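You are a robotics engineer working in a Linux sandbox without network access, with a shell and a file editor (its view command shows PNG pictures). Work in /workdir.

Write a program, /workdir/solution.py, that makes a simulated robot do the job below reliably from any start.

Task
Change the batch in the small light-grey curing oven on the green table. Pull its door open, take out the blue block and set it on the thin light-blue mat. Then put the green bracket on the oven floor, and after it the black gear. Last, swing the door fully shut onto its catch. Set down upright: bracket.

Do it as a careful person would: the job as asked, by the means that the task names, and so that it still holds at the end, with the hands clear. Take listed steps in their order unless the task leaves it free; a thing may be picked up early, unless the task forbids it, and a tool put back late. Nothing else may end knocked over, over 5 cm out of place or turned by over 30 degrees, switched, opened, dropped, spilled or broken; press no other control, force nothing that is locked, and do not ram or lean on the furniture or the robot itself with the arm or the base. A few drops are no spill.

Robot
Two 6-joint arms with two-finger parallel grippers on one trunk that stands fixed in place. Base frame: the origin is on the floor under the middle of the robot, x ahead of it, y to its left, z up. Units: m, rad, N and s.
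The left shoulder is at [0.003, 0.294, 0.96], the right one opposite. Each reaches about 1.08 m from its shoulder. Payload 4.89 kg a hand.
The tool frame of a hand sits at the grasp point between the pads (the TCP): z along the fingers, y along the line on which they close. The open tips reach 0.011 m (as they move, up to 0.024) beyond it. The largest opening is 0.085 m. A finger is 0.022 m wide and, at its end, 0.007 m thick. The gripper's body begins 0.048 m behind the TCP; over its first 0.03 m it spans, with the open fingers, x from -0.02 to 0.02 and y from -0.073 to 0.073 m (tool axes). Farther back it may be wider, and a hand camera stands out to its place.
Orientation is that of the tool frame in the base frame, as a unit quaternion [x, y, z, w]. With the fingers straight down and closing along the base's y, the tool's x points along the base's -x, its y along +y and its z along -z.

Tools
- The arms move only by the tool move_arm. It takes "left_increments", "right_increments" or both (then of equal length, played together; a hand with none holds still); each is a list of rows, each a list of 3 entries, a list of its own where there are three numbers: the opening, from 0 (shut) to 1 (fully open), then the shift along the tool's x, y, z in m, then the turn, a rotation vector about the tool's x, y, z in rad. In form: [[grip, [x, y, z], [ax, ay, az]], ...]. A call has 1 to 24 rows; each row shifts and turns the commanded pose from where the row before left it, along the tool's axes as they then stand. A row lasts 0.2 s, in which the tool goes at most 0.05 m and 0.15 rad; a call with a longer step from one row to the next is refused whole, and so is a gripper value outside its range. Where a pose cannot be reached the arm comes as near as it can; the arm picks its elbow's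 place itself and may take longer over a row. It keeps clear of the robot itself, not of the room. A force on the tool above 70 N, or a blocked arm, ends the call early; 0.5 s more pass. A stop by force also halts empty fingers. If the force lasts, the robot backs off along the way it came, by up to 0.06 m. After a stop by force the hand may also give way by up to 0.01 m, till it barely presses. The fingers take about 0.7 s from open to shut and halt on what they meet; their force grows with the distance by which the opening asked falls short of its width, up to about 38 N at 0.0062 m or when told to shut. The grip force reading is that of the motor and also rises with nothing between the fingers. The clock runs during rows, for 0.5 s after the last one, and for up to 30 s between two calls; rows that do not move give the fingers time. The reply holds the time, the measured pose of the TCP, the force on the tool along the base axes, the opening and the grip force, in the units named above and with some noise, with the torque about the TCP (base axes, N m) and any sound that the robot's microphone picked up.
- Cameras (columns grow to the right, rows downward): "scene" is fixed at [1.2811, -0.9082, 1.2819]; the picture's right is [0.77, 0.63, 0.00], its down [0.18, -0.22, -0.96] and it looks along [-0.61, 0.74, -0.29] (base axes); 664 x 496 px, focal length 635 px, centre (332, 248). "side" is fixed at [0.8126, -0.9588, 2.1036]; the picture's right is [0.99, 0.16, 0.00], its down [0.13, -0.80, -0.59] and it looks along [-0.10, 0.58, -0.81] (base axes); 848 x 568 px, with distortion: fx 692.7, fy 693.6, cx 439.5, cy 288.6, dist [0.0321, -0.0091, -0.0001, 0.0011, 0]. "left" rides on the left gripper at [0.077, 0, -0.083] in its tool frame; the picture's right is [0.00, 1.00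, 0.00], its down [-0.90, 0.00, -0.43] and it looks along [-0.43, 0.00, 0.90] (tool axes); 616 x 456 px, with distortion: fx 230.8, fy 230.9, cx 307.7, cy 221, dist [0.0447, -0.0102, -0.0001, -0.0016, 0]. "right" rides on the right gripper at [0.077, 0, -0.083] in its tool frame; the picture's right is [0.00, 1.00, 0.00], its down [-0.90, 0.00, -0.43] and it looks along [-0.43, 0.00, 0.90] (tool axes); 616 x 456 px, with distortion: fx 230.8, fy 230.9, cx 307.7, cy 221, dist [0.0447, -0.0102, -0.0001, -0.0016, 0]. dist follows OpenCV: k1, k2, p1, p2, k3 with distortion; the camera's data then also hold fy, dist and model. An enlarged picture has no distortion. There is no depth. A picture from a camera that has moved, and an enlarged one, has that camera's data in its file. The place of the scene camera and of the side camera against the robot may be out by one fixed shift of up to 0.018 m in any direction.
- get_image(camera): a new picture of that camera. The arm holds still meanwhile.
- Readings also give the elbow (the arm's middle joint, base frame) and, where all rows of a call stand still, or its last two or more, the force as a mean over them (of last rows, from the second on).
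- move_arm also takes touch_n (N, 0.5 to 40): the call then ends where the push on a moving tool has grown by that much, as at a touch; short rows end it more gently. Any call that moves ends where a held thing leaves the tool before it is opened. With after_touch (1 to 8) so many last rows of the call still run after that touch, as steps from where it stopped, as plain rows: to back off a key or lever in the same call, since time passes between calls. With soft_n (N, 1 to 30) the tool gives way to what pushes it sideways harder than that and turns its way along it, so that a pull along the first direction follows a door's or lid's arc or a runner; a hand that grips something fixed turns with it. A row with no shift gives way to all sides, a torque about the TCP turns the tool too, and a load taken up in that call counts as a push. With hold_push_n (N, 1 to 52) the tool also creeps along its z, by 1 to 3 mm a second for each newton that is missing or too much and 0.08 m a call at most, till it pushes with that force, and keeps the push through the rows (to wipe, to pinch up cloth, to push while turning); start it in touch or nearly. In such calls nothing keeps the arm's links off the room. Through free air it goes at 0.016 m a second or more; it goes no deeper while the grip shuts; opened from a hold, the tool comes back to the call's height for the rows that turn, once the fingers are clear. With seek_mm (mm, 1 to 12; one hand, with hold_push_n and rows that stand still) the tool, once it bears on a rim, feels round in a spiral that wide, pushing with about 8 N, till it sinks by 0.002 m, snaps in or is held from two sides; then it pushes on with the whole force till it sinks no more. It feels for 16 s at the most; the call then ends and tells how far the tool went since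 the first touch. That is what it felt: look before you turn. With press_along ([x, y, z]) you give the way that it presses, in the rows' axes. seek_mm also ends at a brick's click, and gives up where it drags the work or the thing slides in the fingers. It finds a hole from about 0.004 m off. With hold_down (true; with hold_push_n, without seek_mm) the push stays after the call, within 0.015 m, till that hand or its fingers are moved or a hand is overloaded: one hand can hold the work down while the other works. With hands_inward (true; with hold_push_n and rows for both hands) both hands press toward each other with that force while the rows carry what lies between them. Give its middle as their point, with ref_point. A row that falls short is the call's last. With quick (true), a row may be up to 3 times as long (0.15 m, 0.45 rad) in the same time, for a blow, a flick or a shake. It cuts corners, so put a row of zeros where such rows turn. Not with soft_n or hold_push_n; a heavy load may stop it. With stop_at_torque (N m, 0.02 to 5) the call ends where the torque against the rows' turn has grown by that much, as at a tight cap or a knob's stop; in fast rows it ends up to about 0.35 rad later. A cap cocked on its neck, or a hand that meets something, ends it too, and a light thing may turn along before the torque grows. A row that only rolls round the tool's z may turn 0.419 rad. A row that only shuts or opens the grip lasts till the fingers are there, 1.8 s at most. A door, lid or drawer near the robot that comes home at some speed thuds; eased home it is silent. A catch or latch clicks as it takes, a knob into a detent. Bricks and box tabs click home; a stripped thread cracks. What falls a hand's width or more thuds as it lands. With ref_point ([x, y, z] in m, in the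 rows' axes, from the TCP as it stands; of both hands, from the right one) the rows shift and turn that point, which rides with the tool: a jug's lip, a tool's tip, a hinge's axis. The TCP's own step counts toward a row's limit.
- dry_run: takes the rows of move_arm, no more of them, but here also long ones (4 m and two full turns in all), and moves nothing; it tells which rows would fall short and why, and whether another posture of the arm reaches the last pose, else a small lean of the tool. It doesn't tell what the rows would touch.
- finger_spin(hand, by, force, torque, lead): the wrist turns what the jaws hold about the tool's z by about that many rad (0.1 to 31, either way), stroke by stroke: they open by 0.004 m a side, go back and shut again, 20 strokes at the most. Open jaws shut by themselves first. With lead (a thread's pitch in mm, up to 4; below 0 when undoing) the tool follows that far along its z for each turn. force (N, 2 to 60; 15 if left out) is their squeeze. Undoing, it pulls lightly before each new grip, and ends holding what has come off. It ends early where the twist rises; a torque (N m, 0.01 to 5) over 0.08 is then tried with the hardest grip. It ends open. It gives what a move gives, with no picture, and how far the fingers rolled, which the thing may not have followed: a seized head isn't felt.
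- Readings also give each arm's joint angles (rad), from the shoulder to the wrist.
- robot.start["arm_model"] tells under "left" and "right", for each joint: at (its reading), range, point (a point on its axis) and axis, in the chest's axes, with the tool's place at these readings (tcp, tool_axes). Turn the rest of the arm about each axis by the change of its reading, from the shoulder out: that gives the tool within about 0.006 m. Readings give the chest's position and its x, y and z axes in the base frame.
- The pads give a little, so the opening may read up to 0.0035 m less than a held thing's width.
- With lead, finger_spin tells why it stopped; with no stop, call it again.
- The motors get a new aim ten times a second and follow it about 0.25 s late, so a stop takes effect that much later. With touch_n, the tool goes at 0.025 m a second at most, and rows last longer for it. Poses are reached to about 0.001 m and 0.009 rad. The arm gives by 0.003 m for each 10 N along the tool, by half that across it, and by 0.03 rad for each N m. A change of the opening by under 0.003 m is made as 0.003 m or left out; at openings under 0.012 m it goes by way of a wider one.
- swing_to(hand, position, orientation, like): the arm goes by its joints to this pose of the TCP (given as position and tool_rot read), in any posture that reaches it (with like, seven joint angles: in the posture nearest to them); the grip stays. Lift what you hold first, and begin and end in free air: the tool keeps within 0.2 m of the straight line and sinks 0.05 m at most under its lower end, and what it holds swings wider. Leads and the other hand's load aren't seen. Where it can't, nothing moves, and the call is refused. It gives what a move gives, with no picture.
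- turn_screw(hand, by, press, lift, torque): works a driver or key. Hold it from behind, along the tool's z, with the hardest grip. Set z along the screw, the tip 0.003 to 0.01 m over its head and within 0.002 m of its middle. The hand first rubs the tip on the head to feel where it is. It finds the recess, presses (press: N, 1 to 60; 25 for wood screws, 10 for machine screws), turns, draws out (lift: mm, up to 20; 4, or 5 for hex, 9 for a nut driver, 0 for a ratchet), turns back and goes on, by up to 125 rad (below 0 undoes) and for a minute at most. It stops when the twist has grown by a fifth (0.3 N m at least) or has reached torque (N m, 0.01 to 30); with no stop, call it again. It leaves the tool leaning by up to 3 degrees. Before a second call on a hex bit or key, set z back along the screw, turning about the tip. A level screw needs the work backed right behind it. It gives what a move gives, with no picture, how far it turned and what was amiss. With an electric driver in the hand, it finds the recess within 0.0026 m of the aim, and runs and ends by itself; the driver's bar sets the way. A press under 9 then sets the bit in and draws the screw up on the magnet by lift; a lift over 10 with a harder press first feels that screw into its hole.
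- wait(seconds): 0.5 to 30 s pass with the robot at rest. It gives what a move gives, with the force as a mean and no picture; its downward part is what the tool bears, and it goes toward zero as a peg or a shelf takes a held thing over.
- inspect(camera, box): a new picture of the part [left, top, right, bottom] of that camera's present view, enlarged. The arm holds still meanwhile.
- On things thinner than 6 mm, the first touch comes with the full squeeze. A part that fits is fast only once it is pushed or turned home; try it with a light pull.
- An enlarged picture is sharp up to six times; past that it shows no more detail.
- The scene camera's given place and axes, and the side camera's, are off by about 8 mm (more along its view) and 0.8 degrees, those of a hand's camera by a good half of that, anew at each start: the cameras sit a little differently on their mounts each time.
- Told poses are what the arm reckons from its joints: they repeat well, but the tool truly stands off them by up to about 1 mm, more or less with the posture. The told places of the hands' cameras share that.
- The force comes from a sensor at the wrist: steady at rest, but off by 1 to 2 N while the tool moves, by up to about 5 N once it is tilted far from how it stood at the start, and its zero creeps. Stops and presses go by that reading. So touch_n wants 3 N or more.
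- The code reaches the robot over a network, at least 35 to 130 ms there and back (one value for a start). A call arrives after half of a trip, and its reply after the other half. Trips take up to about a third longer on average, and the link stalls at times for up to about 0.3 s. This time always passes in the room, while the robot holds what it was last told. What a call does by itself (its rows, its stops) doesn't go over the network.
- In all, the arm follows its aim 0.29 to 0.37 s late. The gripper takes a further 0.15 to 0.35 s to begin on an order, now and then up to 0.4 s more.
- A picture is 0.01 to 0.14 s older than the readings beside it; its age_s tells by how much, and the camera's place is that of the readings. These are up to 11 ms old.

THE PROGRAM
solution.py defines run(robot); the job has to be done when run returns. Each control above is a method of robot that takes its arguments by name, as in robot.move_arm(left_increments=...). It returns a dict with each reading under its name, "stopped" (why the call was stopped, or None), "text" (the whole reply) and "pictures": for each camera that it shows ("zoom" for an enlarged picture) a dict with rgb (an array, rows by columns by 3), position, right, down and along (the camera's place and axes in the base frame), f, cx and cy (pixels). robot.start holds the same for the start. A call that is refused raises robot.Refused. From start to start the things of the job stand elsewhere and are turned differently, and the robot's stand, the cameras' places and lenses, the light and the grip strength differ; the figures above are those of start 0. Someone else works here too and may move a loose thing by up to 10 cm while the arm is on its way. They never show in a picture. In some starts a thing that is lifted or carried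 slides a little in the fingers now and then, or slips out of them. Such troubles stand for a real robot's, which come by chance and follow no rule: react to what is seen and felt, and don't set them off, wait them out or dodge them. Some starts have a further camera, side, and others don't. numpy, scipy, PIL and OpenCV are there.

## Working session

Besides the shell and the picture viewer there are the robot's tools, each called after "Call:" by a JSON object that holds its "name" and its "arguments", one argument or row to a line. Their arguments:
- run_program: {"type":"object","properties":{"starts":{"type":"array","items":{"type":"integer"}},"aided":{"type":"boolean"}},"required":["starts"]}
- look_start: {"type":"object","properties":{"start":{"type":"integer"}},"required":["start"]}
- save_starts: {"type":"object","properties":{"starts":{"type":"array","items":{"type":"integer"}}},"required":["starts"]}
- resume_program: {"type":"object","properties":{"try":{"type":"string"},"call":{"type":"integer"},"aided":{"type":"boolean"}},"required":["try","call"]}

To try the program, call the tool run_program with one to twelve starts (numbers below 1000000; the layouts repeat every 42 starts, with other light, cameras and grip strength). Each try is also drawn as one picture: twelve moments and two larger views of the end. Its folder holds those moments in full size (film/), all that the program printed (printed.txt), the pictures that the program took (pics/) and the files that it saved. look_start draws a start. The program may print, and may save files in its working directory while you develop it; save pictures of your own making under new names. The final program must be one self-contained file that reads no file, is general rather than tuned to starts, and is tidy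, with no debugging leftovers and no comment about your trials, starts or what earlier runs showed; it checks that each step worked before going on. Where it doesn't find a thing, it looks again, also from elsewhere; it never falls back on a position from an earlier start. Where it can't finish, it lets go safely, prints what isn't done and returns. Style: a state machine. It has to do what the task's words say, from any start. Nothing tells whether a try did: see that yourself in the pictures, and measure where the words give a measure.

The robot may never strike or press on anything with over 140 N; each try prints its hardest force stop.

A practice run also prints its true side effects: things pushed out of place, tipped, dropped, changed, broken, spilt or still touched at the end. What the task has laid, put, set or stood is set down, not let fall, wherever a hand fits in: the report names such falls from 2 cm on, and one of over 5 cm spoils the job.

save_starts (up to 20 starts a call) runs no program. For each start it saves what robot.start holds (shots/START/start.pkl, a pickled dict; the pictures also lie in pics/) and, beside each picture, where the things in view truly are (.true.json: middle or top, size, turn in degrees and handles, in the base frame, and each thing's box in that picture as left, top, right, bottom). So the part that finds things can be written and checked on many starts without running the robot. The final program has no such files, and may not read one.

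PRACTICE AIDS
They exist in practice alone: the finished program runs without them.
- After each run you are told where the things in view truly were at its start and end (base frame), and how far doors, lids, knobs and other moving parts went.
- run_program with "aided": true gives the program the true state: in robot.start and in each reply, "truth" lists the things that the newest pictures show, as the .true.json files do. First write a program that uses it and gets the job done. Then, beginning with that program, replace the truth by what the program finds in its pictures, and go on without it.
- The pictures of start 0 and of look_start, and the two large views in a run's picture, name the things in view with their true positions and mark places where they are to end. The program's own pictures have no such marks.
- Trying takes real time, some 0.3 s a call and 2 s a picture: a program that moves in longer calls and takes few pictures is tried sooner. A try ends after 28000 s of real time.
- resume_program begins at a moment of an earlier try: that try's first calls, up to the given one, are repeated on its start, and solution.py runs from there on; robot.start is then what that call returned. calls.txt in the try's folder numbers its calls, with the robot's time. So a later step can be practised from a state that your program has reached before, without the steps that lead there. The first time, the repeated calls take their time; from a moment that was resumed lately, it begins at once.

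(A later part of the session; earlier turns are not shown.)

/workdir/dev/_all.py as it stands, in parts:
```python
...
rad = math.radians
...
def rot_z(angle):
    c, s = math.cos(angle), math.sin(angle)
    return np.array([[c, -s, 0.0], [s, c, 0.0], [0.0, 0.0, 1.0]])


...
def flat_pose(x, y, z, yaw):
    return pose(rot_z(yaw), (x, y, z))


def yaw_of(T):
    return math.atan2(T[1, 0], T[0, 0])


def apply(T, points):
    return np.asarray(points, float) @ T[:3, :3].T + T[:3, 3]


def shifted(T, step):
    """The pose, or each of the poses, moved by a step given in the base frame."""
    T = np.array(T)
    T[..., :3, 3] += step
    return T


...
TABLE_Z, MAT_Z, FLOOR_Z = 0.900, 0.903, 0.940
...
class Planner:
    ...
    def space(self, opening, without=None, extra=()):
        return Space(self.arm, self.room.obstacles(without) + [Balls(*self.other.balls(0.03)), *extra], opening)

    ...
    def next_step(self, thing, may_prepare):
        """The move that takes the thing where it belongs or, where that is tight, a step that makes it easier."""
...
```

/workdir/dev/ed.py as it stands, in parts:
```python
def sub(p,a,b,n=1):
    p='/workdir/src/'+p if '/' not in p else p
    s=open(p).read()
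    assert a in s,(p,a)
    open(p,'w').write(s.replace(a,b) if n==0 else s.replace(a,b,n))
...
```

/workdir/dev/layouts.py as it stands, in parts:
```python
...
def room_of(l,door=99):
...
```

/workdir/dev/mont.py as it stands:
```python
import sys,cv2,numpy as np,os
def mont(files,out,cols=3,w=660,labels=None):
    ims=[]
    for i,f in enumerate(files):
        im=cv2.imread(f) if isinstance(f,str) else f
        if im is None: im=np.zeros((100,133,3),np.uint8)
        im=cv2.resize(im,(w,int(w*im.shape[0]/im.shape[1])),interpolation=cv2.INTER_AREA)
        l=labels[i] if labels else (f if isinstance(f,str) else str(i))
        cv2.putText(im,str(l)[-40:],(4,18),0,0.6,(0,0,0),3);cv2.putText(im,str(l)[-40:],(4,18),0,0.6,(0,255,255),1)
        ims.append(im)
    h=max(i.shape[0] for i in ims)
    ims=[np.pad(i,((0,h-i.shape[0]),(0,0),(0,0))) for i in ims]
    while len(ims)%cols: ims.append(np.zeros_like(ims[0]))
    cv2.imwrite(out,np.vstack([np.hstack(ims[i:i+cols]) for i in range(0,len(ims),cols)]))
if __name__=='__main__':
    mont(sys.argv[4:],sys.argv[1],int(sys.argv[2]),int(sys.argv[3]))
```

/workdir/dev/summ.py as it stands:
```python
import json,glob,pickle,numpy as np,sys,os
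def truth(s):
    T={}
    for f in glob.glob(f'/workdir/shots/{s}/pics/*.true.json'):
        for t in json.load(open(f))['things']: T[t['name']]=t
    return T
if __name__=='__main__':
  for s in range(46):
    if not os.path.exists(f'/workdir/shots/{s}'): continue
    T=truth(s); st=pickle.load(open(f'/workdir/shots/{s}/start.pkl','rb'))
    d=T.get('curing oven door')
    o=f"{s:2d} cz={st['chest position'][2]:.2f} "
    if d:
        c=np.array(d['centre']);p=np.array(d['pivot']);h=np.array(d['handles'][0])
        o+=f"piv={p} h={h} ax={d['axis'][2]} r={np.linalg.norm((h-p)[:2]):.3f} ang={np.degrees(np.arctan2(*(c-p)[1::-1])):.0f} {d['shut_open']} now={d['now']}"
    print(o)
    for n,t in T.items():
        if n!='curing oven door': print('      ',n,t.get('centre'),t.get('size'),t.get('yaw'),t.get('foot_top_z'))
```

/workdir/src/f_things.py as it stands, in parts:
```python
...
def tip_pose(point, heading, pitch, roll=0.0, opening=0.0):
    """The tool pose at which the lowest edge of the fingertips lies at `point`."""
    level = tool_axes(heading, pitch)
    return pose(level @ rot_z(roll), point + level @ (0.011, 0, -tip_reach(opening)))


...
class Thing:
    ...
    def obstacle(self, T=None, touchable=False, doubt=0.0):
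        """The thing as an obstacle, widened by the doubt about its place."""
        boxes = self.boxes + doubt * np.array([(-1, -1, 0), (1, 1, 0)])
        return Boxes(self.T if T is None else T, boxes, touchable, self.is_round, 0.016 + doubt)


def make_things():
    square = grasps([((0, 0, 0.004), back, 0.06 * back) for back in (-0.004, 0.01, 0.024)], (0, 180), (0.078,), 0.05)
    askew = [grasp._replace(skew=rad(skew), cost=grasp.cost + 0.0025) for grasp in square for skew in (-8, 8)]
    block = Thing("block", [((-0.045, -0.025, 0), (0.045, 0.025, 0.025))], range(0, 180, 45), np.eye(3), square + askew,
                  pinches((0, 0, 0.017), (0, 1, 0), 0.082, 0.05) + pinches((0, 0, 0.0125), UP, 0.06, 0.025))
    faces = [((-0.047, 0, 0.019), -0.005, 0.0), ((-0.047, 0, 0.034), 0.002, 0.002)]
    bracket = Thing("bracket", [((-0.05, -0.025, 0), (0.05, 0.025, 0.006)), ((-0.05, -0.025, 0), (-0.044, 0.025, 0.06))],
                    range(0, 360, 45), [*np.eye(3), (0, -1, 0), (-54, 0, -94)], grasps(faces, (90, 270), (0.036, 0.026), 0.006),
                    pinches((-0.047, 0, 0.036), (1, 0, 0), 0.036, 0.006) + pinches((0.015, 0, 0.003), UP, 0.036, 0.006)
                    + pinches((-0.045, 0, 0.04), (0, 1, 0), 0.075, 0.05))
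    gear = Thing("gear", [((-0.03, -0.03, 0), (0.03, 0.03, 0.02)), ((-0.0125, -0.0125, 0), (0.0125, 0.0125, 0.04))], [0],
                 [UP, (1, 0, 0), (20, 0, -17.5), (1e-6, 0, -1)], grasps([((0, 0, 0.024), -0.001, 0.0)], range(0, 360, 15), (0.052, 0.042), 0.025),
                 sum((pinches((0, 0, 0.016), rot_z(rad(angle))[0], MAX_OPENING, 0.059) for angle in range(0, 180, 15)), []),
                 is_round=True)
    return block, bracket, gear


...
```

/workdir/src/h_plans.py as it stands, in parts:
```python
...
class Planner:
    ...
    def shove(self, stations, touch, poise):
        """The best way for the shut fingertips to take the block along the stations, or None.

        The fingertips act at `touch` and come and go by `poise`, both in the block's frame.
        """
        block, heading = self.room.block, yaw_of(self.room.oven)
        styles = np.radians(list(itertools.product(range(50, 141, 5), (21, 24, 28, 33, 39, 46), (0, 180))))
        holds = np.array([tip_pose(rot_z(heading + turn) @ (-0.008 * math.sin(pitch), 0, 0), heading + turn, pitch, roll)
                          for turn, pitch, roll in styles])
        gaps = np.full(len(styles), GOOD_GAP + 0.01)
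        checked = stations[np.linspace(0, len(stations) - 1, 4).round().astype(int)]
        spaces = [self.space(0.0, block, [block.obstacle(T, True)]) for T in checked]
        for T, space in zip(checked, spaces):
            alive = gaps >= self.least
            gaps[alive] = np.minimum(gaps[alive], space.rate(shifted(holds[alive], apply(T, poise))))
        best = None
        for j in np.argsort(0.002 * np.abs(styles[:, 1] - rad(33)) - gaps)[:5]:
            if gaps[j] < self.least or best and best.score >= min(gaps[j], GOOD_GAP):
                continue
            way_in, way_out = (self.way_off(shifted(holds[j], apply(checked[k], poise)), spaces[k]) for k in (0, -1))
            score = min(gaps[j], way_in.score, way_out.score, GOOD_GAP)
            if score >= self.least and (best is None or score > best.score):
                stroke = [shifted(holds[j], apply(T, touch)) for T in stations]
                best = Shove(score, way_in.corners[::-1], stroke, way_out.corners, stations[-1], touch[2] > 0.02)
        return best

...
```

```bash
cd /workdir; cat dev/dbg.py dev/exp_drop.py dev/log.sh dev/dl.sh dev/ed.py; ls runs | tail -20
```

```text
import time as _time, pickle as _pickle
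_OUT = open("moves.txt", "w") if __name__ != "_all" else None
_TN = {'block': 'powder-coated block', 'bracket': 'freshly painted bracket', 'gear': 'greasy gear', 'mat': 'repair mat'}
_TRUTH = {}


def debug_note(*a):
    if _OUT:
        print(*a, file=_OUT, flush=True)


def debug_state(job, state):
    debug_note(f"== {state.__name__} {job.thing.name if job.thing else ''} [{job.robot._n}] cpu={_time.process_time():.0f}")


def debug_move(hand, n, options):
    r = hand.reading
    g = pose_gap(hand.aim, hand.measured())
    snd = [l[:130] for l in r["text"].split("\n") if not l.startswith(("left_", "right_", "chest", "clock", "left joints", "right joints", "stopped", "stops so"))]
    debug_note(f"  [{hand.robot._n}] t={r['clock']:.1f} {hand.side[0]} n={n} {list(options) or ''} off={g[0]*1000:.1f}mm/{g[1]:.3f} F={hand.force().round(1)} w={hand.width():.4f} gf={hand.read('grasp_force')} {(r['stopped'] or '')[:160]} {snd or ''}")


def truth_of(reply, name):
    for t in reply.get("truth", []):
        if t["name"] == name:
            return t


def true_oven(start):
    d = truth_of(start, "curing oven door")
    c, p = np.array(d["centre"]), np.array(d["pivot"])
    a = math.degrees(math.atan2(c[1] - p[1], c[0] - p[0])) + d["now"]
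    return flat_pose(p[0], p[1], 0, rad(round((a - 3.5) / 45) * 45))


_TAG = [""]


def debug_tag(t):
    _TAG[0] = t


def debug_carried(job):
    if "truth" in job.robot.start and _CARRY_PICS:
        debug_tag("carried")
        job.picture(job.hand)


_CARRY_PICS = False


def debug_view(view, reply, job, tag=None):
    tag = tag or _TAG[0]
    if tag == "dim":
        debug_note("dim")
    if job.room is None:
        return
    d = dict(view.__dict__)
    d["rgb"] = cv2.imencode(".png", view.rgb)[1].tobytes()
    room = job.room
    d["ctx"] = dict(n=job.robot._n, oven=room.oven, mat=room.mat, tone=room.tone, things={t.name: t.T for t in room.things}, aim=job.hand.aim,
                    tcp=job.hand.measured(), width=job.hand.width(), thing=job.thing and job.thing.name, hold=job.step.grasp.hold if isinstance(job.step, Move) else None, mounts=job.mounts, mat_tone=room.mat_tone,
                    heights=room.clutter.heights.astype(np.float16), joints=[h.joints() for h in job.hands])
    for t in reply.get("truth", []):
        _TRUTH[t["name"]] = t
    with open("views.pkl", "ab") as f:
        _pickle.dump((tag, d, reply.get("truth", [])), f)
    if tag in ("lifted", "carried", "check") and truth_of(reply, _TN[job.thing.name]):
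        t = truth_of(reply, _TN[job.thing.name])
        T = job.thing.T if tag == "check" else job.hand.measured() @ np.linalg.inv(job.step.grasp.hold)
        debug_note("  truth", tag, debug_error(job.thing, T, t), {k: v for k, v in t.items() if k in ("tilt", "lean", "up", "upright")})


def debug_error(thing, T, t):
    sym = {"block": 180, "bracket": 360, "gear": 1e-3}[thing.name]
    e = (np.array([*t["centre"][:2], t["foot_top_z"][0]]) - T[:3, 3]) @ T[:3, :3] * 1000
    return f"err {e.round(1)} {(t['yaw'] - math.degrees(yaw_of(T)) + sym / 2) % sym - sym / 2:.0f}deg h={t['foot_top_z'][1] - t['foot_top_z'][0]:.3f}"


def debug_place(room, T):
    L = room.local(T)
    return f"({L[0, 3]:.3f},{L[1, 3]:.3f},{L[2, 3]:.3f},{math.degrees(yaw_of(L)):.0f})"


def debug_found(job, thing, found, in_oven):
    t = _TRUTH.get(_TN[thing.name])
    debug_note("found", thing.name, found and f"{debug_place(job.room, found[0])} q={found[1]:.2f} " + (debug_error(thing, found[0], t) if t else ""))
    if t and (t["foot_top_z"][0] > 0.93) == in_oven and t["tilt"] < 5 and (found is None or found[1] < 0.3 or np.linalg.norm(found[0][:2, 3] - t["centre"][:2]) > 0.015):
        debug_note("VISION FAIL", thing.name, job.robot._n)
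    return found


def debug_door(job, angle):
    debug_note(f"door seen {math.degrees(angle):.1f} believed {math.degrees(job.room.door):.1f} true", _TRUTH.get("curing oven door", {}).get("now"))


def debug_plan(job):
    m, room = job.step, job.room
    if isinstance(m, Shove):
        return debug_note("shove", "drag" if m.presses else "twist", round(m.score, 3), debug_place(room, m.end))
    g = m.carry[-1] @ m.grasp.hold
    z = room.local(g)[:3, 2]
    debug_note(f"plan {job.thing.name} {m.score * 1000:.0f}mm p{math.degrees(math.asin(-z[2])):.0f}{'u' if g[2, 0] < 0 else ''} h{math.degrees(math.atan2(z[1], z[0])):.0f} w{m.grasp.width} z{max(T[2, 3] for T in m.carry):.3f} {debug_place(room, m.carry[0])} -> {debug_place(room, m.carry[-1])}")


def debug_oven(robot, oven, what):
    if "truth" in robot.start:
        D = np.linalg.inv(true_oven(robot.start)) @ oven
        debug_note(what, "oven error", ((apply(D, (0.2, 0.02, 0))[:2] - (0.2, 0.02)) * 1000).round(1), round(math.degrees(yaw_of(D)), 2))
    else:
        debug_note(what)


def debug_lying(job, thing, found):
    t = _TRUTH.get(_TN[thing.name])
    s = None
    if found:
        T = found[0]
        P = apply(T, thing.corners)
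        c = apply(T, (thing.corners.min(0) + thing.corners.max(0)) / 2)
        s = f"{debug_place(job.room, T)} tilt {math.degrees(math.acos(np.clip(T[2, 2], -1, 1))):.0f} z {P[:, 2].min():.3f}..{P[:, 2].max():.3f} q={found[1]:.2f}"
        if t:
            s += f" err {((c - t['centre']) * 1000).round()}"
    debug_note("lying", thing.name, s, t and f"TRUE tilt {t['tilt']} z {t['foot_top_z']}", f"[{job.robot._n}]")


def debug_drop(job, before, T):
    pass


def debug_fits(thing, fits, possible):
    top = max(f[0] for f in fits)
    seen = {}
    for k, (s, T) in enumerate(fits):
        key = ("g" if k < 8 else "r") + str(round(math.degrees(math.acos(np.clip(T[2, 2], -1, 1))) / 10) * 10) + ("" if possible(T) else "x")
        seen[key] = max(seen.get(key, -9), s / top)
    _FITS[0] = " ".join(f"{k}:{v:.2f}" for k, v in sorted(seen.items(), key=lambda kv: -kv[1])[:5])
    debug_note("  fits", _FITS[0])


_FITS = [""]


_DROPS = collections.Counter()
_RNG = []


def debug_drop(job, before, T):
    """opens the fingers as the thing crosses the sill"""
    if not _RNG:
        _RNG.append(np.random.default_rng(int(job.robot.start["pictures"]["scene"]["rgb"].sum()) % 100000))
    rng, th, room, hand = _RNG[0], job.thing, job.room, job.hand
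    if _DROPS[th.name] >= 1 or room.in_oven(before) == room.in_oven(T):
        return
    _DROPS[th.name] += 1
    com = {"block": (0, 0, 0), "bracket": (-0.0165, 0, 0), "gear": (0, 0, 0)}[th.name]
    y = 0.021 - rng.uniform(0.001, {"block": 0.035, "bracket": 0.035, "gear": 0.022}[th.name])
    a, b = (apply(room.local(X), com)[1] for X in (before, T))
    at = shifted(before, (T[:3, 3] - before[:3, 3]) * (y - a) / (b - a))
    hand.line(at @ job.step.grasp.hold, step=0.02)
    debug_note("DROP", th.name, debug_place(room, at), round(y, 3))
    hand.grip(min(hand.width() + 0.02, MAX_OPENING))
    hand.follow([hand.aim] * 3)
    hand.grip(0.0)
    raise Trouble("test drop")
#!/bin/bash
# log.sh rundir [from-pattern] : compact log
grep -v "^  \[" /workdir/runs/$1/moves.txt | grep -v "^== \(choose\|plan\|locate\|find_oven\|park\|grasp\)" | cut -c1-${2:-170}
#!/bin/bash
# dl.sh run starts... : compact recovery log
r=$1; shift
for s in "$@"; do echo "--- $s"; /workdir/dev/log.sh ${r}_start$s 220 | grep -E "^(DROP|lying|plan|shove|TROUBLE|set down|found.*None)" | sed -n '/DROP\|TROUBLE/,$p' | grep -v "test drop" | sed -E 's/\(([-0-9.]+),([-0-9.]+),[0-9.]+,([-0-9]+)\)/(\1,\2,\3)/g; s/ z [0-9.]+\.\.[0-9.]+//; s/ z \[[^]]*\]//; s/set down //; s/stopped in row//; s/; the commanded.*//' | uniq | head -${N:-24} | cut -c1-125; done
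def sub(p,a,b,n=1):
    p='/workdir/src/'+p if '/' not in p else p
    s=open(p).read()
    assert a in s,(p,a)
    open(p,'w').write(s.replace(a,b) if n==0 else s.replace(a,b,n))
def cut(p,a,b,new):
    p='/workdir/src/'+p if '/' not in p else p
    s=open(p).read();i=s.index(a);j=s.index(b,i) if b else len(s)
    open(p,'w').write(s[:i]+new+s[j:])
029_start241
029_start242
029_start243
029_start244
029_start245
029_start246
029_start247
029_start248
029_start249
029_start250
029_start251
030_start1
030_start2
030_start3
031_start1
031_start14
031_start21
031_start3
031_start4
031_start5
```

```bash
cd /workdir/dev; cat mc.py; cat mcf.py; cat real.py; cat t45.py
```

```text
from t15 import *
from layouts import room_of
def plan_thing(room,P,th,most):
    o=th.name[:2]+loc(room,th.T);n=0
    for k in range(most+1):
        m=P.next_step(th,k<most)
        if m is None: o+=' stuck';return None,o,9
        if isinstance(m,Shove): th.T=m.end;o+=f" {'D' if m.presses else 'T'}{m.score*1000:.0f}{loc(room,th.T)}";n+=.25;continue
        th.T=m.carry[-1]
        if th is room.block or room.in_oven(th.T) or room.door==0: return m,o+' => '+show(room,m),n
        o+=' stage '+show(room,m);n+=1
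    return None,o,9
def jog(room,th,rng):
    for _ in range(200):
        a=rng.uniform(0,7);T=shifted(th.T,rng.uniform(.04,.1)*np.array([math.cos(a),math.sin(a),0]));P=apply(room.local(T),th.skin)
        if th is room.block:
            if P[:,0].min()<.025 or P[:,0].max()>.29 or P[:,1].min()<.03 or P[:,1].max()>.35: continue
        else:
            if P[:,1].min()<-.31: continue
            obs=[o for o in room.obstacles(th) if not getattr(o,'touchable',0)]
            if min(o.distance(apply(T,th.skin)+.004*UP).min() for o in obs)<.008: continue
            T[2,3]=room.level(T[:3,3])
        th.T=T;return
if __name__=='__main__':
  mode=sys.argv[1];seed=int(sys.argv[2]);tot=[]
  for l in (map(int,sys.argv[3:]) if sys.argv[3:] else range(42)):
    room,P=room_of(l,0);rng=np.random.default_rng(seed*100+l);t=time.time();out=[]
    if mode!='block':
      for th in room.things[1:]:
        if room.door_gap(th,th.T)<.012: out.append('door '+plan_thing(room,P,th,1)[1])
    room.door=rad(103)
    for th in room.things:
        if mode=='block' and th is not room.block: break
        if mode=='table' and th is room.block: th.T=room.mat@flat_pose(0.03,0,0,0);continue
        if seed: jog(room,th,rng)
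        m,o,n=plan_thing(room,P,th,10 if th is room.block else 2)
        tot.append(score_of(m))
        if score_of(m)<.009 or n>=1 or os.environ.get('V'): out.append(o)
    if out: print(f'{l}{P.hand.side[0]}',' | '.join(out),f'{time.time()-t:.0f}s',flush=True)
  print('n',len(tot),'median',np.median(tot).round(4),'fails',sum(x<0 for x in tot),'cpu',round(time.process_time()))
from mc import *
def tilt(T): return math.degrees(math.acos(np.clip(T[2,2],-1,1)))
def fallen(room,th,kind,rng):
    for _ in range(500):
        x=rng.uniform(.08,.23)
        if kind=='lean':
            yaw={'block':rng.uniform(45,135),'bracket':rng.choice([0,180])+rng.uniform(-50,50),'gear':0}[th.name]
            a=rad(rng.uniform(*{'block':(27,50),'bracket':(24,50),'gear':(42,62)}[th.name]))
            R=Rotation.from_rotvec((a,0,0)).as_matrix()@rot_z(rad(yaw))
            L=pose(R,(x,0,TABLE_Z-(th.corners@R[2]).min()))
            n=R[:,2];L[1,3]=0.021+n[2]*(FLOOR_Z-L[2,3])/n[1]
            if apply(L,th.corners[th.corners[:,2]==0])[:,2].max()<FLOOR_Z+.001: continue
        else:
            L=flat_pose(x,0,TABLE_Z,rng.uniform(0,7))@th.rest(th.ups[kind])
            L[1,3]+=0.021-apply(L,th.corners)[:,1].max()-rng.uniform(0.002,0.06)
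        T=room.oven@L;P=apply(T,th.skin)
        if apply(L,th.skin)[:,0].min()<.022: continue
        if min(o.obstacle().distance(P).min() for o in room.things if o is not th)<.003: continue
        if kind!='lean': T[2,3]+=room.level(T[:3,3])-TABLE_Z
        return T
def run_one(room,P,th,most=6):
    o='';worst=9
    for k in range(most):
        m=P.next_step(th,True)
        if m is None: return o+' STUCK',-1
        worst=min(worst,m.score)
        if isinstance(m,Shove): th.T=m.end;o+=f" {'D' if m.presses else 'T'}{m.score*1000:.0f}";continue
        th.T=m.carry[-1];o+=f" M{m.score*1000:.0f}w{m.grasp.width*1000:.0f}t{tilt(th.T):.0f}"
        if th is room.block or room.in_oven(th.T): return o,worst
    return o+' LOOP',-1
CASES=[('block','lean'),('block',2),('bracket','lean'),('bracket',0),('bracket',1),('bracket',2),('gear','lean'),('gear',0),('gear',1),('gear',2)]
def case(l,name,kind,seed):
    room,P=room_of(l,0);room.door=rad(103);rng=np.random.default_rng(seed*100+l);th=getattr(room,name)
    if name!='block':
        g,c=P.mat_goals();ok=P.load_gaps(room.block,shifted(g,.01*UP))>.018;room.block.T=g[np.argmin(c+~ok+rng.uniform(0,.0005,len(c)))]
    if name=='gear': room.bracket.T=room.oven@flat_pose(.107,.115,FLOOR_Z,rad(45))
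    th.T=fallen(room,th,kind,rng)
    return room,P,th
if __name__=='__main__':
  seed=int(sys.argv[1]);step=int(sys.argv[2])
  for j,(name,kind) in enumerate(CASES):
    if sys.argv[3:] and str(j) not in sys.argv[3:]: continue
    res=[];t0=time.time();bad=[]
    for l in range((seed+j)%step,42,step):
        room,P,th=case(l,name,kind,seed);at=loc(room,th.T);t=time.time()
        o,w=run_one(room,P,th);res.append(w)
        if w<0.004 or os.environ.get('V'): bad.append(f'{l}{P.hand.side[0]}{at}{o} {time.time()-t:.0f}s')
    print(j,name,kind,'stuck',sum(r<0 for r in res),'/',len(res),f'{time.time()-t0:.0f}s',' | '.join(bad),flush=True)
from mc import *
def real_room(d,n):
    V=run_views(d);v=min(V,key=lambda v:abs(v.ctx['n']-n));room=room_at(v);room.mat_tone=v.ctx['mat_tone']
    _,h,o=setup(run_start(d)%42)
    for hand in(h,o):
        put(hand,v.ctx['joints'][hand.side=='right'])
    h.opening=0;h.arm.spare(room.table_top(),h.joints()[0]);o.arm.spare(room.table_top(),o.joints()[0])
    return room,Planner(room,h,o)
from mcf import *
l,name,kind,seed=int(sys.argv[1]),sys.argv[2],sys.argv[3],int(sys.argv[4]);kind=int(kind) if kind!='lean' else kind
room,P,th=case(l,name,kind,seed)
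for k in range(3):
    L=room.local(th.T);print(L[:3].round(2).tolist())
    G=[g for g in th.grasps+th.pinches if g.hold[2,2]<-.2]
    sc=np.array([P.space(g.opening,th,[th.obstacle(th.T,True)]).rate((th.T@g.hold)[None])[0] for g in G])
    print(' grasps ok',(sc>.006).sum(),[ (round(sc[i]*1000),G[i].width,(L@G[i].hold)[:3,2].round(1).tolist()) for i in np.argsort(-sc)[:5]])
    goals,costs=P.table_goals(th);h=P.handiness(th,goals);print(' goals',len(goals),'handy>0',(h>0).sum(),(h>.015).sum())
    print(' plain move',show(room,P.move(th,th.T,goals,costs-costs.min())))
    m=P.next_step(th,True)
    if m is None: break
    print(' step',show(room,m));th.T=m.carry[-1]
```

```bash
cd /workdir/runs; for s in 5 14 21; do echo "--- $s"; grep -B4 "TROUBLE the fingers didn't get hold" 031_start$s/moves.txt | grep -E "w=|TROUBLE" | grep -B1 TROUBLE | grep "w=" | cut -c1-140; done; cd ../dev; N=30 ./dl.sh 031 5 21
```

```text
--- 5
  [239] t=425.0 r n=1  off=1.8mm/0.004 F=[-0.2  0.2  0.5] w=0.0624 gf=35.6  
  [310] t=541.3 r n=1  off=1.2mm/0.007 F=[-0.6  0.1  0.2] w=0.0627 gf=35.6  
  [336] t=582.2 r n=1  off=1.1mm/0.005 F=[0.  0.  0.4] w=0.0621 gf=35.5  
--- 14
  [367] t=624.5 l n=1  off=0.3mm/0.004 F=[ 0.3 -0.6  1.1] w=0.0623 gf=26.3  
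  [393] t=664.5 l n=1  off=0.6mm/0.001 F=[-0.4  0.4  2. ] w=0.0629 gf=26.0  
  [420] t=707.9 l n=1  off=0.4mm/0.003 F=[-0.4  0.3  2.2] w=0.0629 gf=25.4  
--- 21
  [432] t=639.9 l n=1  off=1.0mm/0.003 F=[ 0.  -0.1  0.6] w=0.0623 gf=30.9  
--- 5
DROP block (0.228,-0.002,49) -0.002
TROUBLE  3 (right hand): the held thing left the tool
lying block (0.245,-0.009,32) tilt 24 q=1.00 err [ 1. -0. -2.] TRUE tilt 28 [89]
plan block 15mm p80u h45 w0.05 z0.960 (0.245,-0.009,32) -> (0.250,-0.155,45)
dz -0.0021
plan bracket 17mm p39u h45 w0.006 z0.957 (0.441,-0.224,134) -> (0.207,0.115,135)
DROP bracket (0.207,0.012,135) 0.0
lying bracket (0.207,0.014,141) tilt 35 q=0.97 err [-0.  1. -1.] TRUE tilt 36 [145]
plan bracket 18mm p60 h-60 w0.05 z0.997 (0.207,0.014,141) -> (0.460,-0.250,120)
dz 0.0001
plan bracket 17mm p39u h45 w0.006 z0.957 (0.463,-0.251,120) -> (0.207,0.115,135)
dz -0.0005
plan gear 18mm p45 h105 w0.025 z0.957 (0.451,-0.112,45) -> (0.107,0.095,45)
DROP gear (0.107,0.011,45) 0.011
lying gear (0.128,-0.071,142) tilt 131 q=0.95 err [-4.  0.  2.] TRUE tilt 137 [228]
plan gear 12mm p45 h-60 w0.059 z0.998 (0.128,-0.071,142) -> (0.453,-0.237,120)
TROUBLE the fingers didn't get hold of the gear
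lying gear (0.128,-0.072,139) tilt 131 q=0.87 err [-4.  0.  3.] TRUE tilt 136 [254]
plan gear 12mm p45 h-60 w0.059 z0.998 (0.128,-0.072,139) -> (0.453,-0.237,120)
lying gear (0.112,-0.074,33) tilt 131 q=0.78 err [-0. -8.  3.] TRUE tilt 136 [278]
plan gear 18mm p69 h-164 w0.059 z1.027 (0.112,-0.074,33) -> (0.468,-0.237,-30)
lying gear (0.130,-0.072,151) tilt 131 q=0.88 err [-5. -2.  3.] TRUE tilt 136 [299]
plan gear 11mm p29 h142 w0.059 z1.027 (0.130,-0.072,151) -> (0.473,-0.258,-30)
TROUBLE the fingers didn't get hold of the gear
lying gear (0.128,-0.072,141) tilt 131 q=0.87 err [-4.  1.  3.] TRUE tilt 136 [325]
plan gear 12mm p45 h-60 w0.059 z0.998 (0.128,-0.072,141) -> (0.453,-0.237,120)
TROUBLE the fingers didn't get hold of the gear
lying gear (0.110,-0.076,30) tilt 131 q=0.76 err [-1. -8.  3.] TRUE tilt 136 [351]
plan gear 18mm p69u h-164 w0.059 z1.027 (0.110,-0.076,30) -> (0.468,-0.237,-30)
dz 0.0005
--- 21
DROP block (0.159,-0.006,116) -0.006
lying block (0.138,-0.023,161) tilt 0 q=0.57 err [-1.  2.  1.] TRUE tilt 3 [130]
found block None
lying block (0.030,0.080,44) tilt 90 q=0.00 err [ 92. 119.  71.] TRUE tilt 3 [172]
TROUBLE the block isn't to be seen
lying block (0.139,-0.022,160) tilt 0 q=0.52 err [-0.  1.  1.] TRUE tilt 3 [184]
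found block None
lying block (0.139,-0.022,158) tilt 0 q=0.65 err [-1.  1.  1.] TRUE tilt 3 [226]
plan block 9mm p70u h135 w0.05 z0.920 (0.139,-0.022,150) -> (0.130,-0.170,135)
dz 0.0024
plan bracket 7mm p33u h105 w0.006 z0.957 (0.423,-0.264,104) -> (0.132,0.155,-165)
DROP bracket (0.132,-0.008,-165) -0.004
lying bracket (0.141,-0.020,-161) tilt 90 q=0.99 err [ 1.  0. -2.] TRUE tilt 87 [280]
plan bracket 18mm p24 h-30 w0.006 z0.957 (0.141,-0.020,-161) -> (0.420,-0.250,-120)
dz 0.0037
plan bracket 7mm p39u h135 w0.006 z0.957 (0.422,-0.250,-118) -> (0.132,0.135,45)
dz 0.0149
plan gear 17mm p45 h105 w0.025 z0.957 (0.546,-0.252,90) -> (0.182,0.075,75)
TROUBLE  5 (left hand): the held thing left the tool
lying gear (0.544,-0.253,99) tilt 0 q=0.92 err [-0. -0.  0.] TRUE tilt 0 [358]
plan gear 17mm p45 h105 w0.025 z0.957 (0.544,-0.253,99) -> (0.182,0.075,90)
DROP gear (0.182,0.019,90) 0.019
lying gear (0.180,-0.049,-39) tilt 180 q=0.90 err [ 3. -0.  1.] TRUE tilt 167 [389]
plan gear 13mm p29 h-52 w0.059 z0.987 (0.180,-0.049,-39) -> (0.373,-0.237,120)
dz 0.0006
lying gear (0.377,-0.263,79) tilt 131 q=0.87 err [10.  0. -7.] TRUE tilt 90 [421]
plan gear 18mm p69u h-76 w0.059 z0.953 (0.377,-0.263,79) -> (0.388,-0.237,150)
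TROUBLE the fingers didn't get hold of the gear
lying gear (0.362,-0.246,111) tilt 90 q=0.85 err [-2. -1.  0.] TRUE tilt 90 [447]
plan gear 20mm p45 h-45 w0.025 z0.957 (0.362,-0.246,111) -> (0.420,-0.250,135)
```

```bash
cd /workdir/dev; cat layouts.py | head -50; cat t15.py | head -60; cat lib.py | head -60
```

```text
from lib import *
NAMES={'block':'powder-coated block','bracket':'freshly painted bracket','gear':'greasy gear','mat':'repair mat','strap':'strap buckle'}
def layout(l):
    "true poses in the oven frame (x,y,yaw deg)"
    out={}
    for s in ALL:
        if s%42!=l: continue
        T=truth(s);O=oven_true(s)
        for n,t in T.items():
            if 'yaw' not in t or 'centre' not in t or n in out: continue
            p=apply(np.linalg.inv(O),t['centre'])
            out[n]=(round(float(p[0]),3),round(float(p[1]),3),round(float(wrap(rad(t['yaw'])-yaw_of(O))*180/np.pi)),t['size'],t['foot_top_z'])
    return out
from fake import *
EXTRA={1:'014_start43',21:'014_start63',38:'014_start80'}
def room_of(l,door=99):
    room,h,o=setup(l);L=layout(l)
    def P_(n,z): x,y,a=L[n][:3];return room.oven@flat_pose(x,y,z,rad(a))
    room.block.T=tpose(all_truth(run_views(EXTRA[l]))[TN['block']]) if l in EXTRA else P_(TN['block'],FLOOR_Z)
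    room.bracket.T=P_(TN['bracket'],TABLE_Z);room.gear.T=P_(TN['gear'],TABLE_Z);room.mat=P_(TN['mat'],MAT_Z)
    cells=np.insert(Clutter.cells(),2,.9,-1);H=np.zeros(cells.shape[:2])
    def box(T,a,b,z):
        p=apply(np.linalg.inv(T),cells);H[(abs(p[...,0])<a)&(abs(p[...,1])<b)]=z
    I=lambda x,y:flat_pose(x,y,0,0)
    box(I(.78,-.065),.07,.026,.06);box(I(.61,.2),.035,.075,.06);box(I(.61,.22),.025,.05,.2);box(I(.87,.2),.04,.075,.2);box(I(.96,-.07),.06,.07,.11)
    if TN['wood'] in L: box(I(*L[TN['wood']][:2]),.062,.046,.09)
    if TN['strap'] in L: x,y,a=L[TN['strap']][:3];box(flat_pose(x,y,0,rad(a)),.063,.011,.017)
    room.clutter=Clutter(room.oven,H);room.door=rad(door)
    h.arm.spare(room.table_top(),h.joints()[0]);put(o,Planner(room,o,h).parking())
    return room,Planner(room,h,o)
from t13 import *
from fake import *
def prepare(d):
    V,T,Sv,room=load(d)
    _,h,o=setup(run_start(d)%42)
    Sv=Sv+[v for v in V if v.tag=='close']
    room.mat=find_mat(room,Sv)
    for th in(room.bracket,room.gear): th.T=find_thing(room,Sv,th,False)[0]
    room.clutter=find_clutter(room,Sv)
    h.arm.spare(room.table_top(),h.joints()[0])
    put(o,Planner(room,o,h).parking())
    room.door=rad(103);room.block.T=tpose(T[TN['block']])
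    return room,Planner(room,h,o)
def loc(room,T):
    L=room.local(T);return f'({L[0,3]:.2f},{L[1,3]:.2f},{math.degrees(yaw_of(L)):.0f})'
def show(room,m):
    if m is None: return 'NONE'
    g=m.carry[-1]@m.grasp.hold;z=room.local(g)[:3,2]
    return f"{m.score*1000:.0f}mm p{math.degrees(math.asin(-z[2])):.0f}{'u' if g[2,0]<0 else ''} h{math.degrees(math.atan2(z[1],z[0])):.0f} z{max(T[2,3] for T in m.carry):.3f} {loc(room,m.carry[-1])}"
def play(room,P,o):
    t=time.time();b=room.block;o+=' '+loc(room,b.T)
    for k in range(6):
        m=P.move(b,b.T,*P.mat_goals())
        if m and m.score>0.009: break
        sh=P.arrangement()
        if not sh: o+=' stuck';break
        b.T=sh.end;o+=f" {'D' if sh.presses else 'T'}{sh.score*1000:.0f}{loc(room,b.T)}"
    o+=f' => {show(room,m)} {time.time()-t:.0f}s'
    b.T=m.carry[-1] if m else None
    for th in(room.bracket,room.gear):
        t=time.time();m=P.move(th,th.T,*P.oven_goals(th));o+=f' | {th.name[:2]} {show(room,m)} {time.time()-t:.0f}s'
        if m is None or m.score<.008:
            m2=P.move(th,th.T,*P.table_goals(th));o+=f' stage {show(room,m2)}'
            if m2: th.T=m2.carry[-1];m=P.move(th,th.T,*P.oven_goals(th));o+=f' then {show(room,m)}'
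        if m: th.T=m.carry[-1]
    print(o,flush=True)
if __name__=='__main__':
  ims=[]
  for d in (sys.argv[1:] or RUNS()):
    room,P=prepare(d)
    ims.append(cv2.resize(cv2.applyColorMap(np.clip(room.clutter.heights.T[::-1]*1700,0,255).astype(np.uint8),cv2.COLORMAP_TURBO),(330,240),interpolation=0))
    play(room,P,d[9:])
  mont(ims,'m1.png',4,330,RUNS())
def why(space,T):
    q,ok=space.arm.inverse(T)
    if not ok[0]: return 'IK'+''.join(f' q{i}={q[0,i]:.2f}' for i in range(6) if not space.arm.low[i]<=q[0,i]<=space.arm.high[i])
    parts=space.arm.balls(q,space.tool)[1:];best=(9,'')
    names=['walls','floor','body','clutter','door']
    for k,ob in enumerate(space.obstacles):
        for nm,(m,r) in zip(('upper','fore','wrist','tool'),parts):
            g=ob.distance(m)[0]-r
            if ob.touchable: g=np.r_[g[:-space.tips]+ob.leeway,g[-space.tips:]*5] if nm=='tool' else g+ob.leeway
            i=int(g.argmin())
            if g[i]<best[0]: best=(g[i],f"{names[k] if k<5 else 'other' if isinstance(ob,Balls) else 'self' if ob.touchable else 'thing'}/{nm}"+(str((apply(np.linalg.inv(T),m[0,i])*1000).round().astype(int).tolist()).replace(' ','') if nm=='tool' else ''))
    g=space.gaps(q)[0]
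    return f'{g*1000:.0f}:'+(best[1] if best[0]<g+1e-4 else 'own')
def gname(g):
    z=g.hold[:3,2];return f"h{math.degrees(math.atan2(z[1],z[0])):.0f}p{math.degrees(math.asin(-z[2])):.0f}{'u' if g.hold[2,0]<0 else ''}"
import sys,glob,pickle,json,os,importlib
sys.path.insert(0,'/workdir/dev')
src=''.join(open(f).read() for f in sorted(glob.glob('/workdir/src/*.py')))
open('/workdir/dev/_all.py','w').write(src)
from _all import *
import _all as S
from summ import truth
from summ2 import frame
from mont import mont
def start(s): return pickle.load(open(f'/workdir/shots/{s}/start.pkl','rb'))
def oven_true(s):
    p,a=frame(truth(s)); return flat_pose(p[0],p[1],0,a)
def load_view(png,cam=None):
    d=json.load(open(png[:-4]+'.json')); d['rgb']=cv2.imread(png)[:,:,::-1]
    return View(d,cam or png[:-4].split('_')[-1])
def joints(st,side): return np.delete(np.array(st[side+'_joint angles']),2)
def canvas(v,k=2): return cv2.resize(v.rgb[:,:,::-1],None,fx=k,fy=k,interpolation=cv2.INTER_CUBIC)
def dline(im,v,a,b,col=(0,0,255),k=2):
    p=v.project(np.linspace(a,b,20)); p=p[v.inside(p,-300)]
    if len(p)>1: cv2.polylines(im,[np.round(((p+.5)*k-.5)*16).astype(np.int32)],False,col,1,cv2.LINE_AA,4)
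def dbox(im,v,T,lo,hi,col=(0,0,255),k=2):
    import itertools
    C=np.array(list(itertools.product(*zip(lo,hi))));W=apply(T,C)
    for i in range(8):
        for j in range(i):
            if bin(i^j).count('1')==1: dline(im,v,W[i],W[j],col,k)
def dballs(im,v,C,r,col=(0,255,0),k=2):
    p=v.project(C); d=(C-v.T[:3,3])@v.T[:3,2]
    m=np.zeros(im.shape[:2],np.uint8)
    for a,b,c in zip(p,r,d):
        if c>0.05 and v.inside(a,-200): cv2.circle(m,tuple(np.round((a+.5)*k-.5).astype(int).tolist()),int(round(b*v.f[0]/c*k)),255,-1)
    cs,_=cv2.findContours(m,cv2.RETR_LIST,cv2.CHAIN_APPROX_NONE); cv2.drawContours(im,cs,-1,col,1)
def ortho(v,O,axis,val,ra,rb,res=0.001,gamma=1,grid=0.02):
    a=np.arange(ra[0],ra[1],res);b=np.arange(rb[1],rb[0],-res);A,B=np.meshgrid(a,b)
    P=np.insert(np.stack([A,B],-1),axis,val,axis=-1);p=v.project(apply(O,P)).astype(np.float32)
    im=cv2.remap(v.rgb[:,:,::-1],p[...,0],p[...,1],cv2.INTER_CUBIC);im=(255*(im/255.)**gamma).astype(np.uint8)
    o=im.copy()
    for x in np.arange(np.ceil(ra[0]/grid)*grid,ra[1],grid):
        i=int(round((x-ra[0])/res));cv2.line(o,(i,0),(i,len(b)),(0,0,255),1);cv2.putText(im,'%.2f'%x,(i+2,len(b)-5),0,.4,(0,0,255),1)
    for y in np.arange(np.ceil(rb[0]/grid)*grid,rb[1],grid):
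        i=int(round((rb[1]-y)/res));cv2.line(o,(0,i),(len(a),i),(0,0,255),1);cv2.putText(im,'%.2f'%y,(2,i-2),0,.4,(0,0,255),1)
    return cv2.addWeighted(im,.7,o,.3,0)

def robot_balls(st,reading,camera):
    out=[]
    for side in('left','right'):
        a=Arm(side,st);w=reading[side+'_grip_width']
        parts=a.balls(joints(reading,side),np.vstack([hand_balls(w),finger_balls(w)]))
        out+=[(m[0],r+0.003) for m,r in parts]
    return out
def start_views(s):
    st=start(s);V=[View(p,c) for c,p in st['pictures'].items()]
    for v in V: v.in_front=robot_balls(st,st,v.camera)
    return V
def oven_err(O,s):
    D=np.linalg.inv(oven_true(s))@O
    return np.r_[(apply(D,(0.2,0.02,0))[:2]-(0.2,0.02))*1000,np.degrees(yaw_of(D))].round(1)
ALL=sorted(int(x) for x in os.listdir('/workdir/shots'))
def run_views(d):
    out=[]
```

```bash
cd /workdir/dev; python3 - <<'E'
from ed import *
sub('f_things.py','MAX_OPENING, 0.059)','MAX_OPENING, 0.0615)')
E
cat fake.py | head -40; cat > t46.py <<'E'
from real import *
import sys
room,P=room_of(3,103);b=room.block
b.T=room.oven@flat_pose(.256,.165,FLOOR_Z,rad(76))
print('base in oven frame',apply(np.linalg.inv(room.oven),P.arm.base).round(2))
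heading=yaw_of(room.oven)
near=np.sign((P.arm.base-b.T[:3,3])@b.T[:3,:3])
sp=P.space(0.0,b,[b.obstacle(b.T,True)])
for x,y in ((0.035,0.015),):
  for roll in (0,180,90,270):
    print('roll',roll)
    for pitch in (15,21,28,39):
      print(pitch,[f"{h}:"+why(sp,shifted(tip_pose(rot_z(heading+rad(h))@(-0.008*math.sin(rad(pitch)),0,0),heading+rad(h),rad(pitch),rad(roll)),apply(b.T,(x*near[0],y*near[1],.033)))).split('[')[0] for h in (50,60,70,80,90,100)])
t=time.time();print(P.next_step(b,True),time.time()-t)
E
python3 t46.py
```

```text
from lib import *
class Refused(Exception): pass
def setup(s,clutter=True):
    st=start(s);O=oven_true(s)
    class R: pass
    r=R();r.start=st
    hands=[Hand(r,k) for k in('left','right')]
    room=Room(O)
    h,o=sorted(hands,key=lambda h:np.linalg.norm(h.arm.base-apply(O,(0.16,-0.65,0.96))))
    return room,h,o
def put(h,q):
    h.reading=dict(h.reading);h.reading[h.side+'_joint angles']=np.insert(q,2,0);h.aim=h.arm.forward(q)
base in oven frame [ 0.05 -0.86  0.96]
roll 0
15 ['50:-43:door/fore', '60:-45:door/fore', '70:IK q5=3.04', '80:IK q5=3.11', '90:IK q5=-3.11', '100:IK q5=-3.05']
21 ['50:-45:door/fore', '60:-45:door/fore', '70:-18:door/fore', '80:IK q5=3.10', '90:IK q5=-3.10', '100:-26:walls/tool']
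28 ['50:-45:door/fore', '60:-45:door/fore', '70:-15:door/fore', '80:IK q5=3.08', '90:IK q5=-3.09', '100:-25:walls/tool']
39 ['50:-40:door/fore', '60:-39:door/fore', '70:-9:door/fore', '80:IK q5=3.07', '90:IK q5=-3.08', '100:-26:walls/tool']
roll 180
15 ['50:-43:door/fore', '60:-45:door/fore', '70:-21:door/fore', '80:-17:floor/wrist', '90:-20:walls/tool', '100:-26:walls/tool']
21 ['50:-45:door/fore', '60:-45:door/fore', '70:-18:door/fore', '80:-15:walls/tool', '90:-20:walls/tool', '100:-26:walls/tool']
28 ['50:-45:door/fore', '60:-45:door/fore', '70:-15:door/fore', '80:-15:walls/tool', '90:-20:walls/tool', '100:-25:walls/tool']
39 ['50:-40:door/fore', '60:-39:door/fore', '70:-9:door/fore', '80:-15:walls/tool', '90:-20:walls/tool', '100:-26:walls/tool']
roll 90
15 ['50:-43:door/fore', '60:-45:door/fore', '70:-21:door/fore', '80:-18:walls/tool', '90:-26:walls/tool', '100:-26:walls/tool']
21 ['50:-45:door/fore', '60:-45:door/fore', '70:-18:door/fore', '80:-19:walls/tool', '90:-26:walls/tool', '100:-26:walls/tool']
28 ['50:-45:door/fore', '60:-45:door/fore', '70:-15:door/fore', '80:-21:walls/tool', '90:-26:walls/tool', '100:-26:walls/tool']
39 ['50:-40:door/fore', '60:-39:door/fore', '70:-23:walls/tool', '80:-26:walls/tool', '90:-26:walls/tool', '100:-26:walls/tool']
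roll 270
15 ['50:-43:door/fore', '60:-45:door/fore', '70:-21:door/fore', '80:-17:floor/wrist', '90:-17:floor/wrist', '100:-26:walls/tool']
21 ['50:-45:door/fore', '60:-45:door/fore', '70:-18:door/fore', '80:-3:walls/tool', '90:-7:walls/tool', '100:-26:walls/tool']
28 ['50:-45:door/fore', '60:-45:door/fore', '70:-15:door/fore', '80:-5:walls/tool', '90:-12:walls/tool', '100:-25:walls/tool']
39 ['50:-40:door/fore', '60:-39:door/fore', '70:-9:door/fore', '80:-6:walls/tool', '90:-14:walls/tool', '100:-26:walls/tool']
None 14.186176538467407
```

```bash
cd /workdir/dev; python3 - <<'E'
from ed import *
sub('h_plans.py','''        styles = np.radians(list(itertools.product(range(50, 141, 5), (21, 24, 28, 33, 39, 46), (0, 180))))
''','''        rolls = (0, 180) if self.choosy == 1 else (0, 180, 50, 130, 230, 310)
        styles = np.radians(list(itertools.product(range(50, 141, 5), (21, 24, 28, 33, 39, 46), rolls)))
''')
E
sed -i 's/for roll in (0,180,90,270)/for roll in (230,310)/; s/(50,60,70,80,90,100)/(70,75,80,85,90)/' t46.py; python3 t46.py | cut -c1-300; (python3 mc.py block 1 > o1.txt &  python3 mc.py block 2 > o2.txt; wait); grep -h "stuck\|^n " o1.txt o2.txt | cut -c1-200
```

```text
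base in oven frame [ 0.05 -0.86  0.96]
roll 230
15 ['70:-21:door/fore', '75:-17:floor/wrist', '80:-17:floor/wrist', '85:-17:floor/wrist', '90:-17:floor/wrist']
21 ['70:-18:door/fore', '75:1:door/fore', '80:1:walls/tool', '85:-6:walls/tool', '90:-13:walls/tool']
28 ['70:-15:door/fore', '75:3:door/fore', '80:-1:walls/tool', '85:-6:walls/tool', '90:-13:walls/tool']
39 ['70:-9:door/fore', '75:3:walls/tool', '80:-3:walls/tool', '85:-6:walls/tool', '90:-14:walls/tool']
roll 310
15 ['70:-21:door/fore', '75:-17:floor/wrist', '80:-17:floor/wrist', '85:-17:floor/wrist', '90:-17:floor/wrist']
21 ['70:-18:door/fore', '75:1:door/fore', '80:1:walls/tool', '85:-6:walls/tool', '90:-14:walls/tool']
28 ['70:-15:door/fore', '75:3:door/fore', '80:-1:walls/tool', '85:-7:walls/tool', '90:-14:walls/tool']
39 ['70:-9:door/fore', '75:1:walls/tool', '80:-4:walls/tool', '85:-9:walls/tool', '90:-14:walls/tool']
Shove(score=np.float64(0.00904474586248398), way_in=[array([[-0.233857  ,  0.41429019,  0.87958771,  0.86395183],
       [ 0.78943045,  0.60899726, -0.07695395,  0.2436678 ],
       [-0.56754777,  0.6763771 , -0.46947156,  1.08797583],
       [ 0.        ,  0.        ,  0.        ,  1.        ]]), array([[-0.233857  ,  0.41429019,  0.87958771,  1.03986937],
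       [ 0.78943045,  0.60899726, -0.07695395,  0.228277  ],
       [-0.56754777,  0.6763771 , -0.46947156,  0.99408151],
       [ 0.        ,  0.        ,  0.        ,  1.        ]])], stroke=[array([[-0.233857  ,  0.41429019,  0.87958771,  1.03986937],
       [ 0.78943045,  0.60899726, -0.07695395,  0.228277  ],
       [-0.56754777,  0.6763771 , -0.46947156,  0.98608151],
       [ 0.        ,  0.        ,  0.        ,  1.        ]]), array([[-0.233857  ,  0.41429019,  0.87958771,  1.03256168],
       [ 0.78943045,  0.60899726, -0.07695395,  0.23104624],
       [-0.56754777,  0.6763771 , -0.46947156,  0.98608151],
       [ 0.        ,  0.        ,  0.        ,  1.        ]]), array([[-0.233857  ,  0.41429019,  0.87958771,  1.02525398],
       [ 0.78943045,  0.60899726, -0.07695395,  0.23381547],
       [-0.56754777,  0.6763771 , -0.46947156,  0.98608151],
       [ 0.        ,  0.        ,  0.        ,  1.        ]]), array([[-0.233857  ,  0.41429019,  0.87958771,  1.01794629],
       [ 0.78943045,  0.60899726, -0.07695395,  0.2365847 ],
       [-0.56754777,  0.6763771 , -0.46947156,  0.98608151],
       [ 0.        ,  0.        ,  0.        ,  1.        ]]), array([[-0.233857  ,  0.41429019,  0.87958771,  1.0106386 ],
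       [ 0.78943045,  0.60899726, -0.07695395,  0.23935393],
       [-0.56754777,  0.6763771 , -0.46947156,  0.98608151],
       [ 0.        ,  0.        ,  0.        ,  1.        ]]), array([[-0.233857  ,  0.41429019,  0.87958771,  1.00333091],
       [ 0.78943045,  0.60899726, -0.07695395,  0.24212316],
       [-0.56754777,  0.6763771 , -0.46947156,  0.98608151],
       [ 0.        ,  0.        ,  0.        ,  1.        ]]), array([[-0.233857  ,  0.41429019,  0.87958771,  0.99602321],
       [ 0.78943045,  0.60899726, -0.07695395,  0.24489239],
       [-0.56754777,  0.6763771 , -0.46947156,  0.98608151],
       [ 0.        ,  0.        ,  0.        ,  1.        ]]), array([[-0.233857  ,  0.41429019,  0.87958771,  0.98871552],
       [ 0.78943045,  0.60899726, -0.07695395,  0.24766162],
       [-0.56754777,  0.6763771 , -0.46947156,  0.98608151],
       [ 0.        ,  0.        ,  0.        ,  1.        ]]), array([[-0.233857  ,  0.41429019,  0.87958771,  0.98140783],
       [ 0.78943045,  0.60899726, -0.07695395,  0.25043085],
       [-0.56754777,  0.6763771 , -0.46947156,  0.98608151],
       [ 0.        ,  0.        ,  0.        ,  1.        ]]), array([[-0.233857  ,  0.41429019,  0.87958771,  0.97410014],
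       [ 0.78943045,  0.60899726, -0.07695395,  0.25320008],
       [-0.56754777,  0.6763771 , -0.46947156,  0.98608151],
       [ 0.        ,  0.        ,  0.        ,  1.        ]]), array([[-0.233857  ,  0.41429019,  0.87958771,  0.96679244],
       [ 0.78943045,  0.60899726, -0.07695395,  0.25596931],
       [-0.56754777,  0.6763771 , -0.46947156,  0.98608151],
       [ 0.        ,  0.        ,  0.        ,  1.        ]]), array([[-0.233857  ,  0.41429019,  0.87958771,  0.95948475],
       [ 0.78943045,  0.60899726, -0.07695395,  0.25873854],
       [-0.56754777,  0.6763771 , -0.46947156,  0.98608151],
       [ 0.        ,  0.        ,  0.        ,  1.        ]]), array([[-0.233857  ,  0.41429019,  0.87958771,  0.95217706],
       [ 0.78943045,  0.60899726, -0.07695395,  0.26150777],
       [-0.56754777,  0.6763771 , -0.46947156,  0.98608151],
       [ 0.        ,  0.        ,  0.        ,  1.        ]]), array([[-0.233857  ,  0.41429019,  0.87958771,  0.94486937],
       [ 0.78943045,  0.60899726, -0.07695395,  0.264277  ],
       [-0.56754777,  0.6763771 , -0.46947156,  0.98608151],
       [ 0.        ,  0.        ,  0.        ,  1.        ]])], way_out=[array([[-0.233857  ,  0.41429019,  0.87958771,  0.94486937],
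       [ 0.78943045,  0.60899726, -0.07695395,  0.264277  ],
       [-0.56754777,  0.6763771 , -0.46947156,  0.99408151],
       [ 0.        ,  0.        ,  0.        ,  1.        ]]), array([[-0.233857  ,  0.41429019,  0.87958771,  0.76895183],
       [ 0.78943045,  0.60899726, -0.07695395,  0.2796678 ],
       [-0.56754777,  0.6763771 , -0.46947156,  1.08797583],
       [ 0.        ,  0.        ,  0.        ,  1.        ]])], end=array([[ 0.97029573,  0.2419219 ,  0.        ,  0.99      ],
       [-0.2419219 ,  0.97029573,  0.        ,  0.248     ],
       [ 0.        ,  0.        ,  1.        ,  0.94      ],
       [ 0.        ,  0.        ,  0.        ,  1.        ]]), presses=True) 16.68086266517639
26l bl(0.15,0.29,48) stuck 19s
n 42 median 0.0195 fails 1 cpu 117
26l bl(0.16,0.29,48) stuck 19s
33r bl(0.22,0.31,174) stuck 40s
38l bl(0.10,0.25,46) stuck 24s
n 42 median 0.0193 fails 3 cpu 162
```

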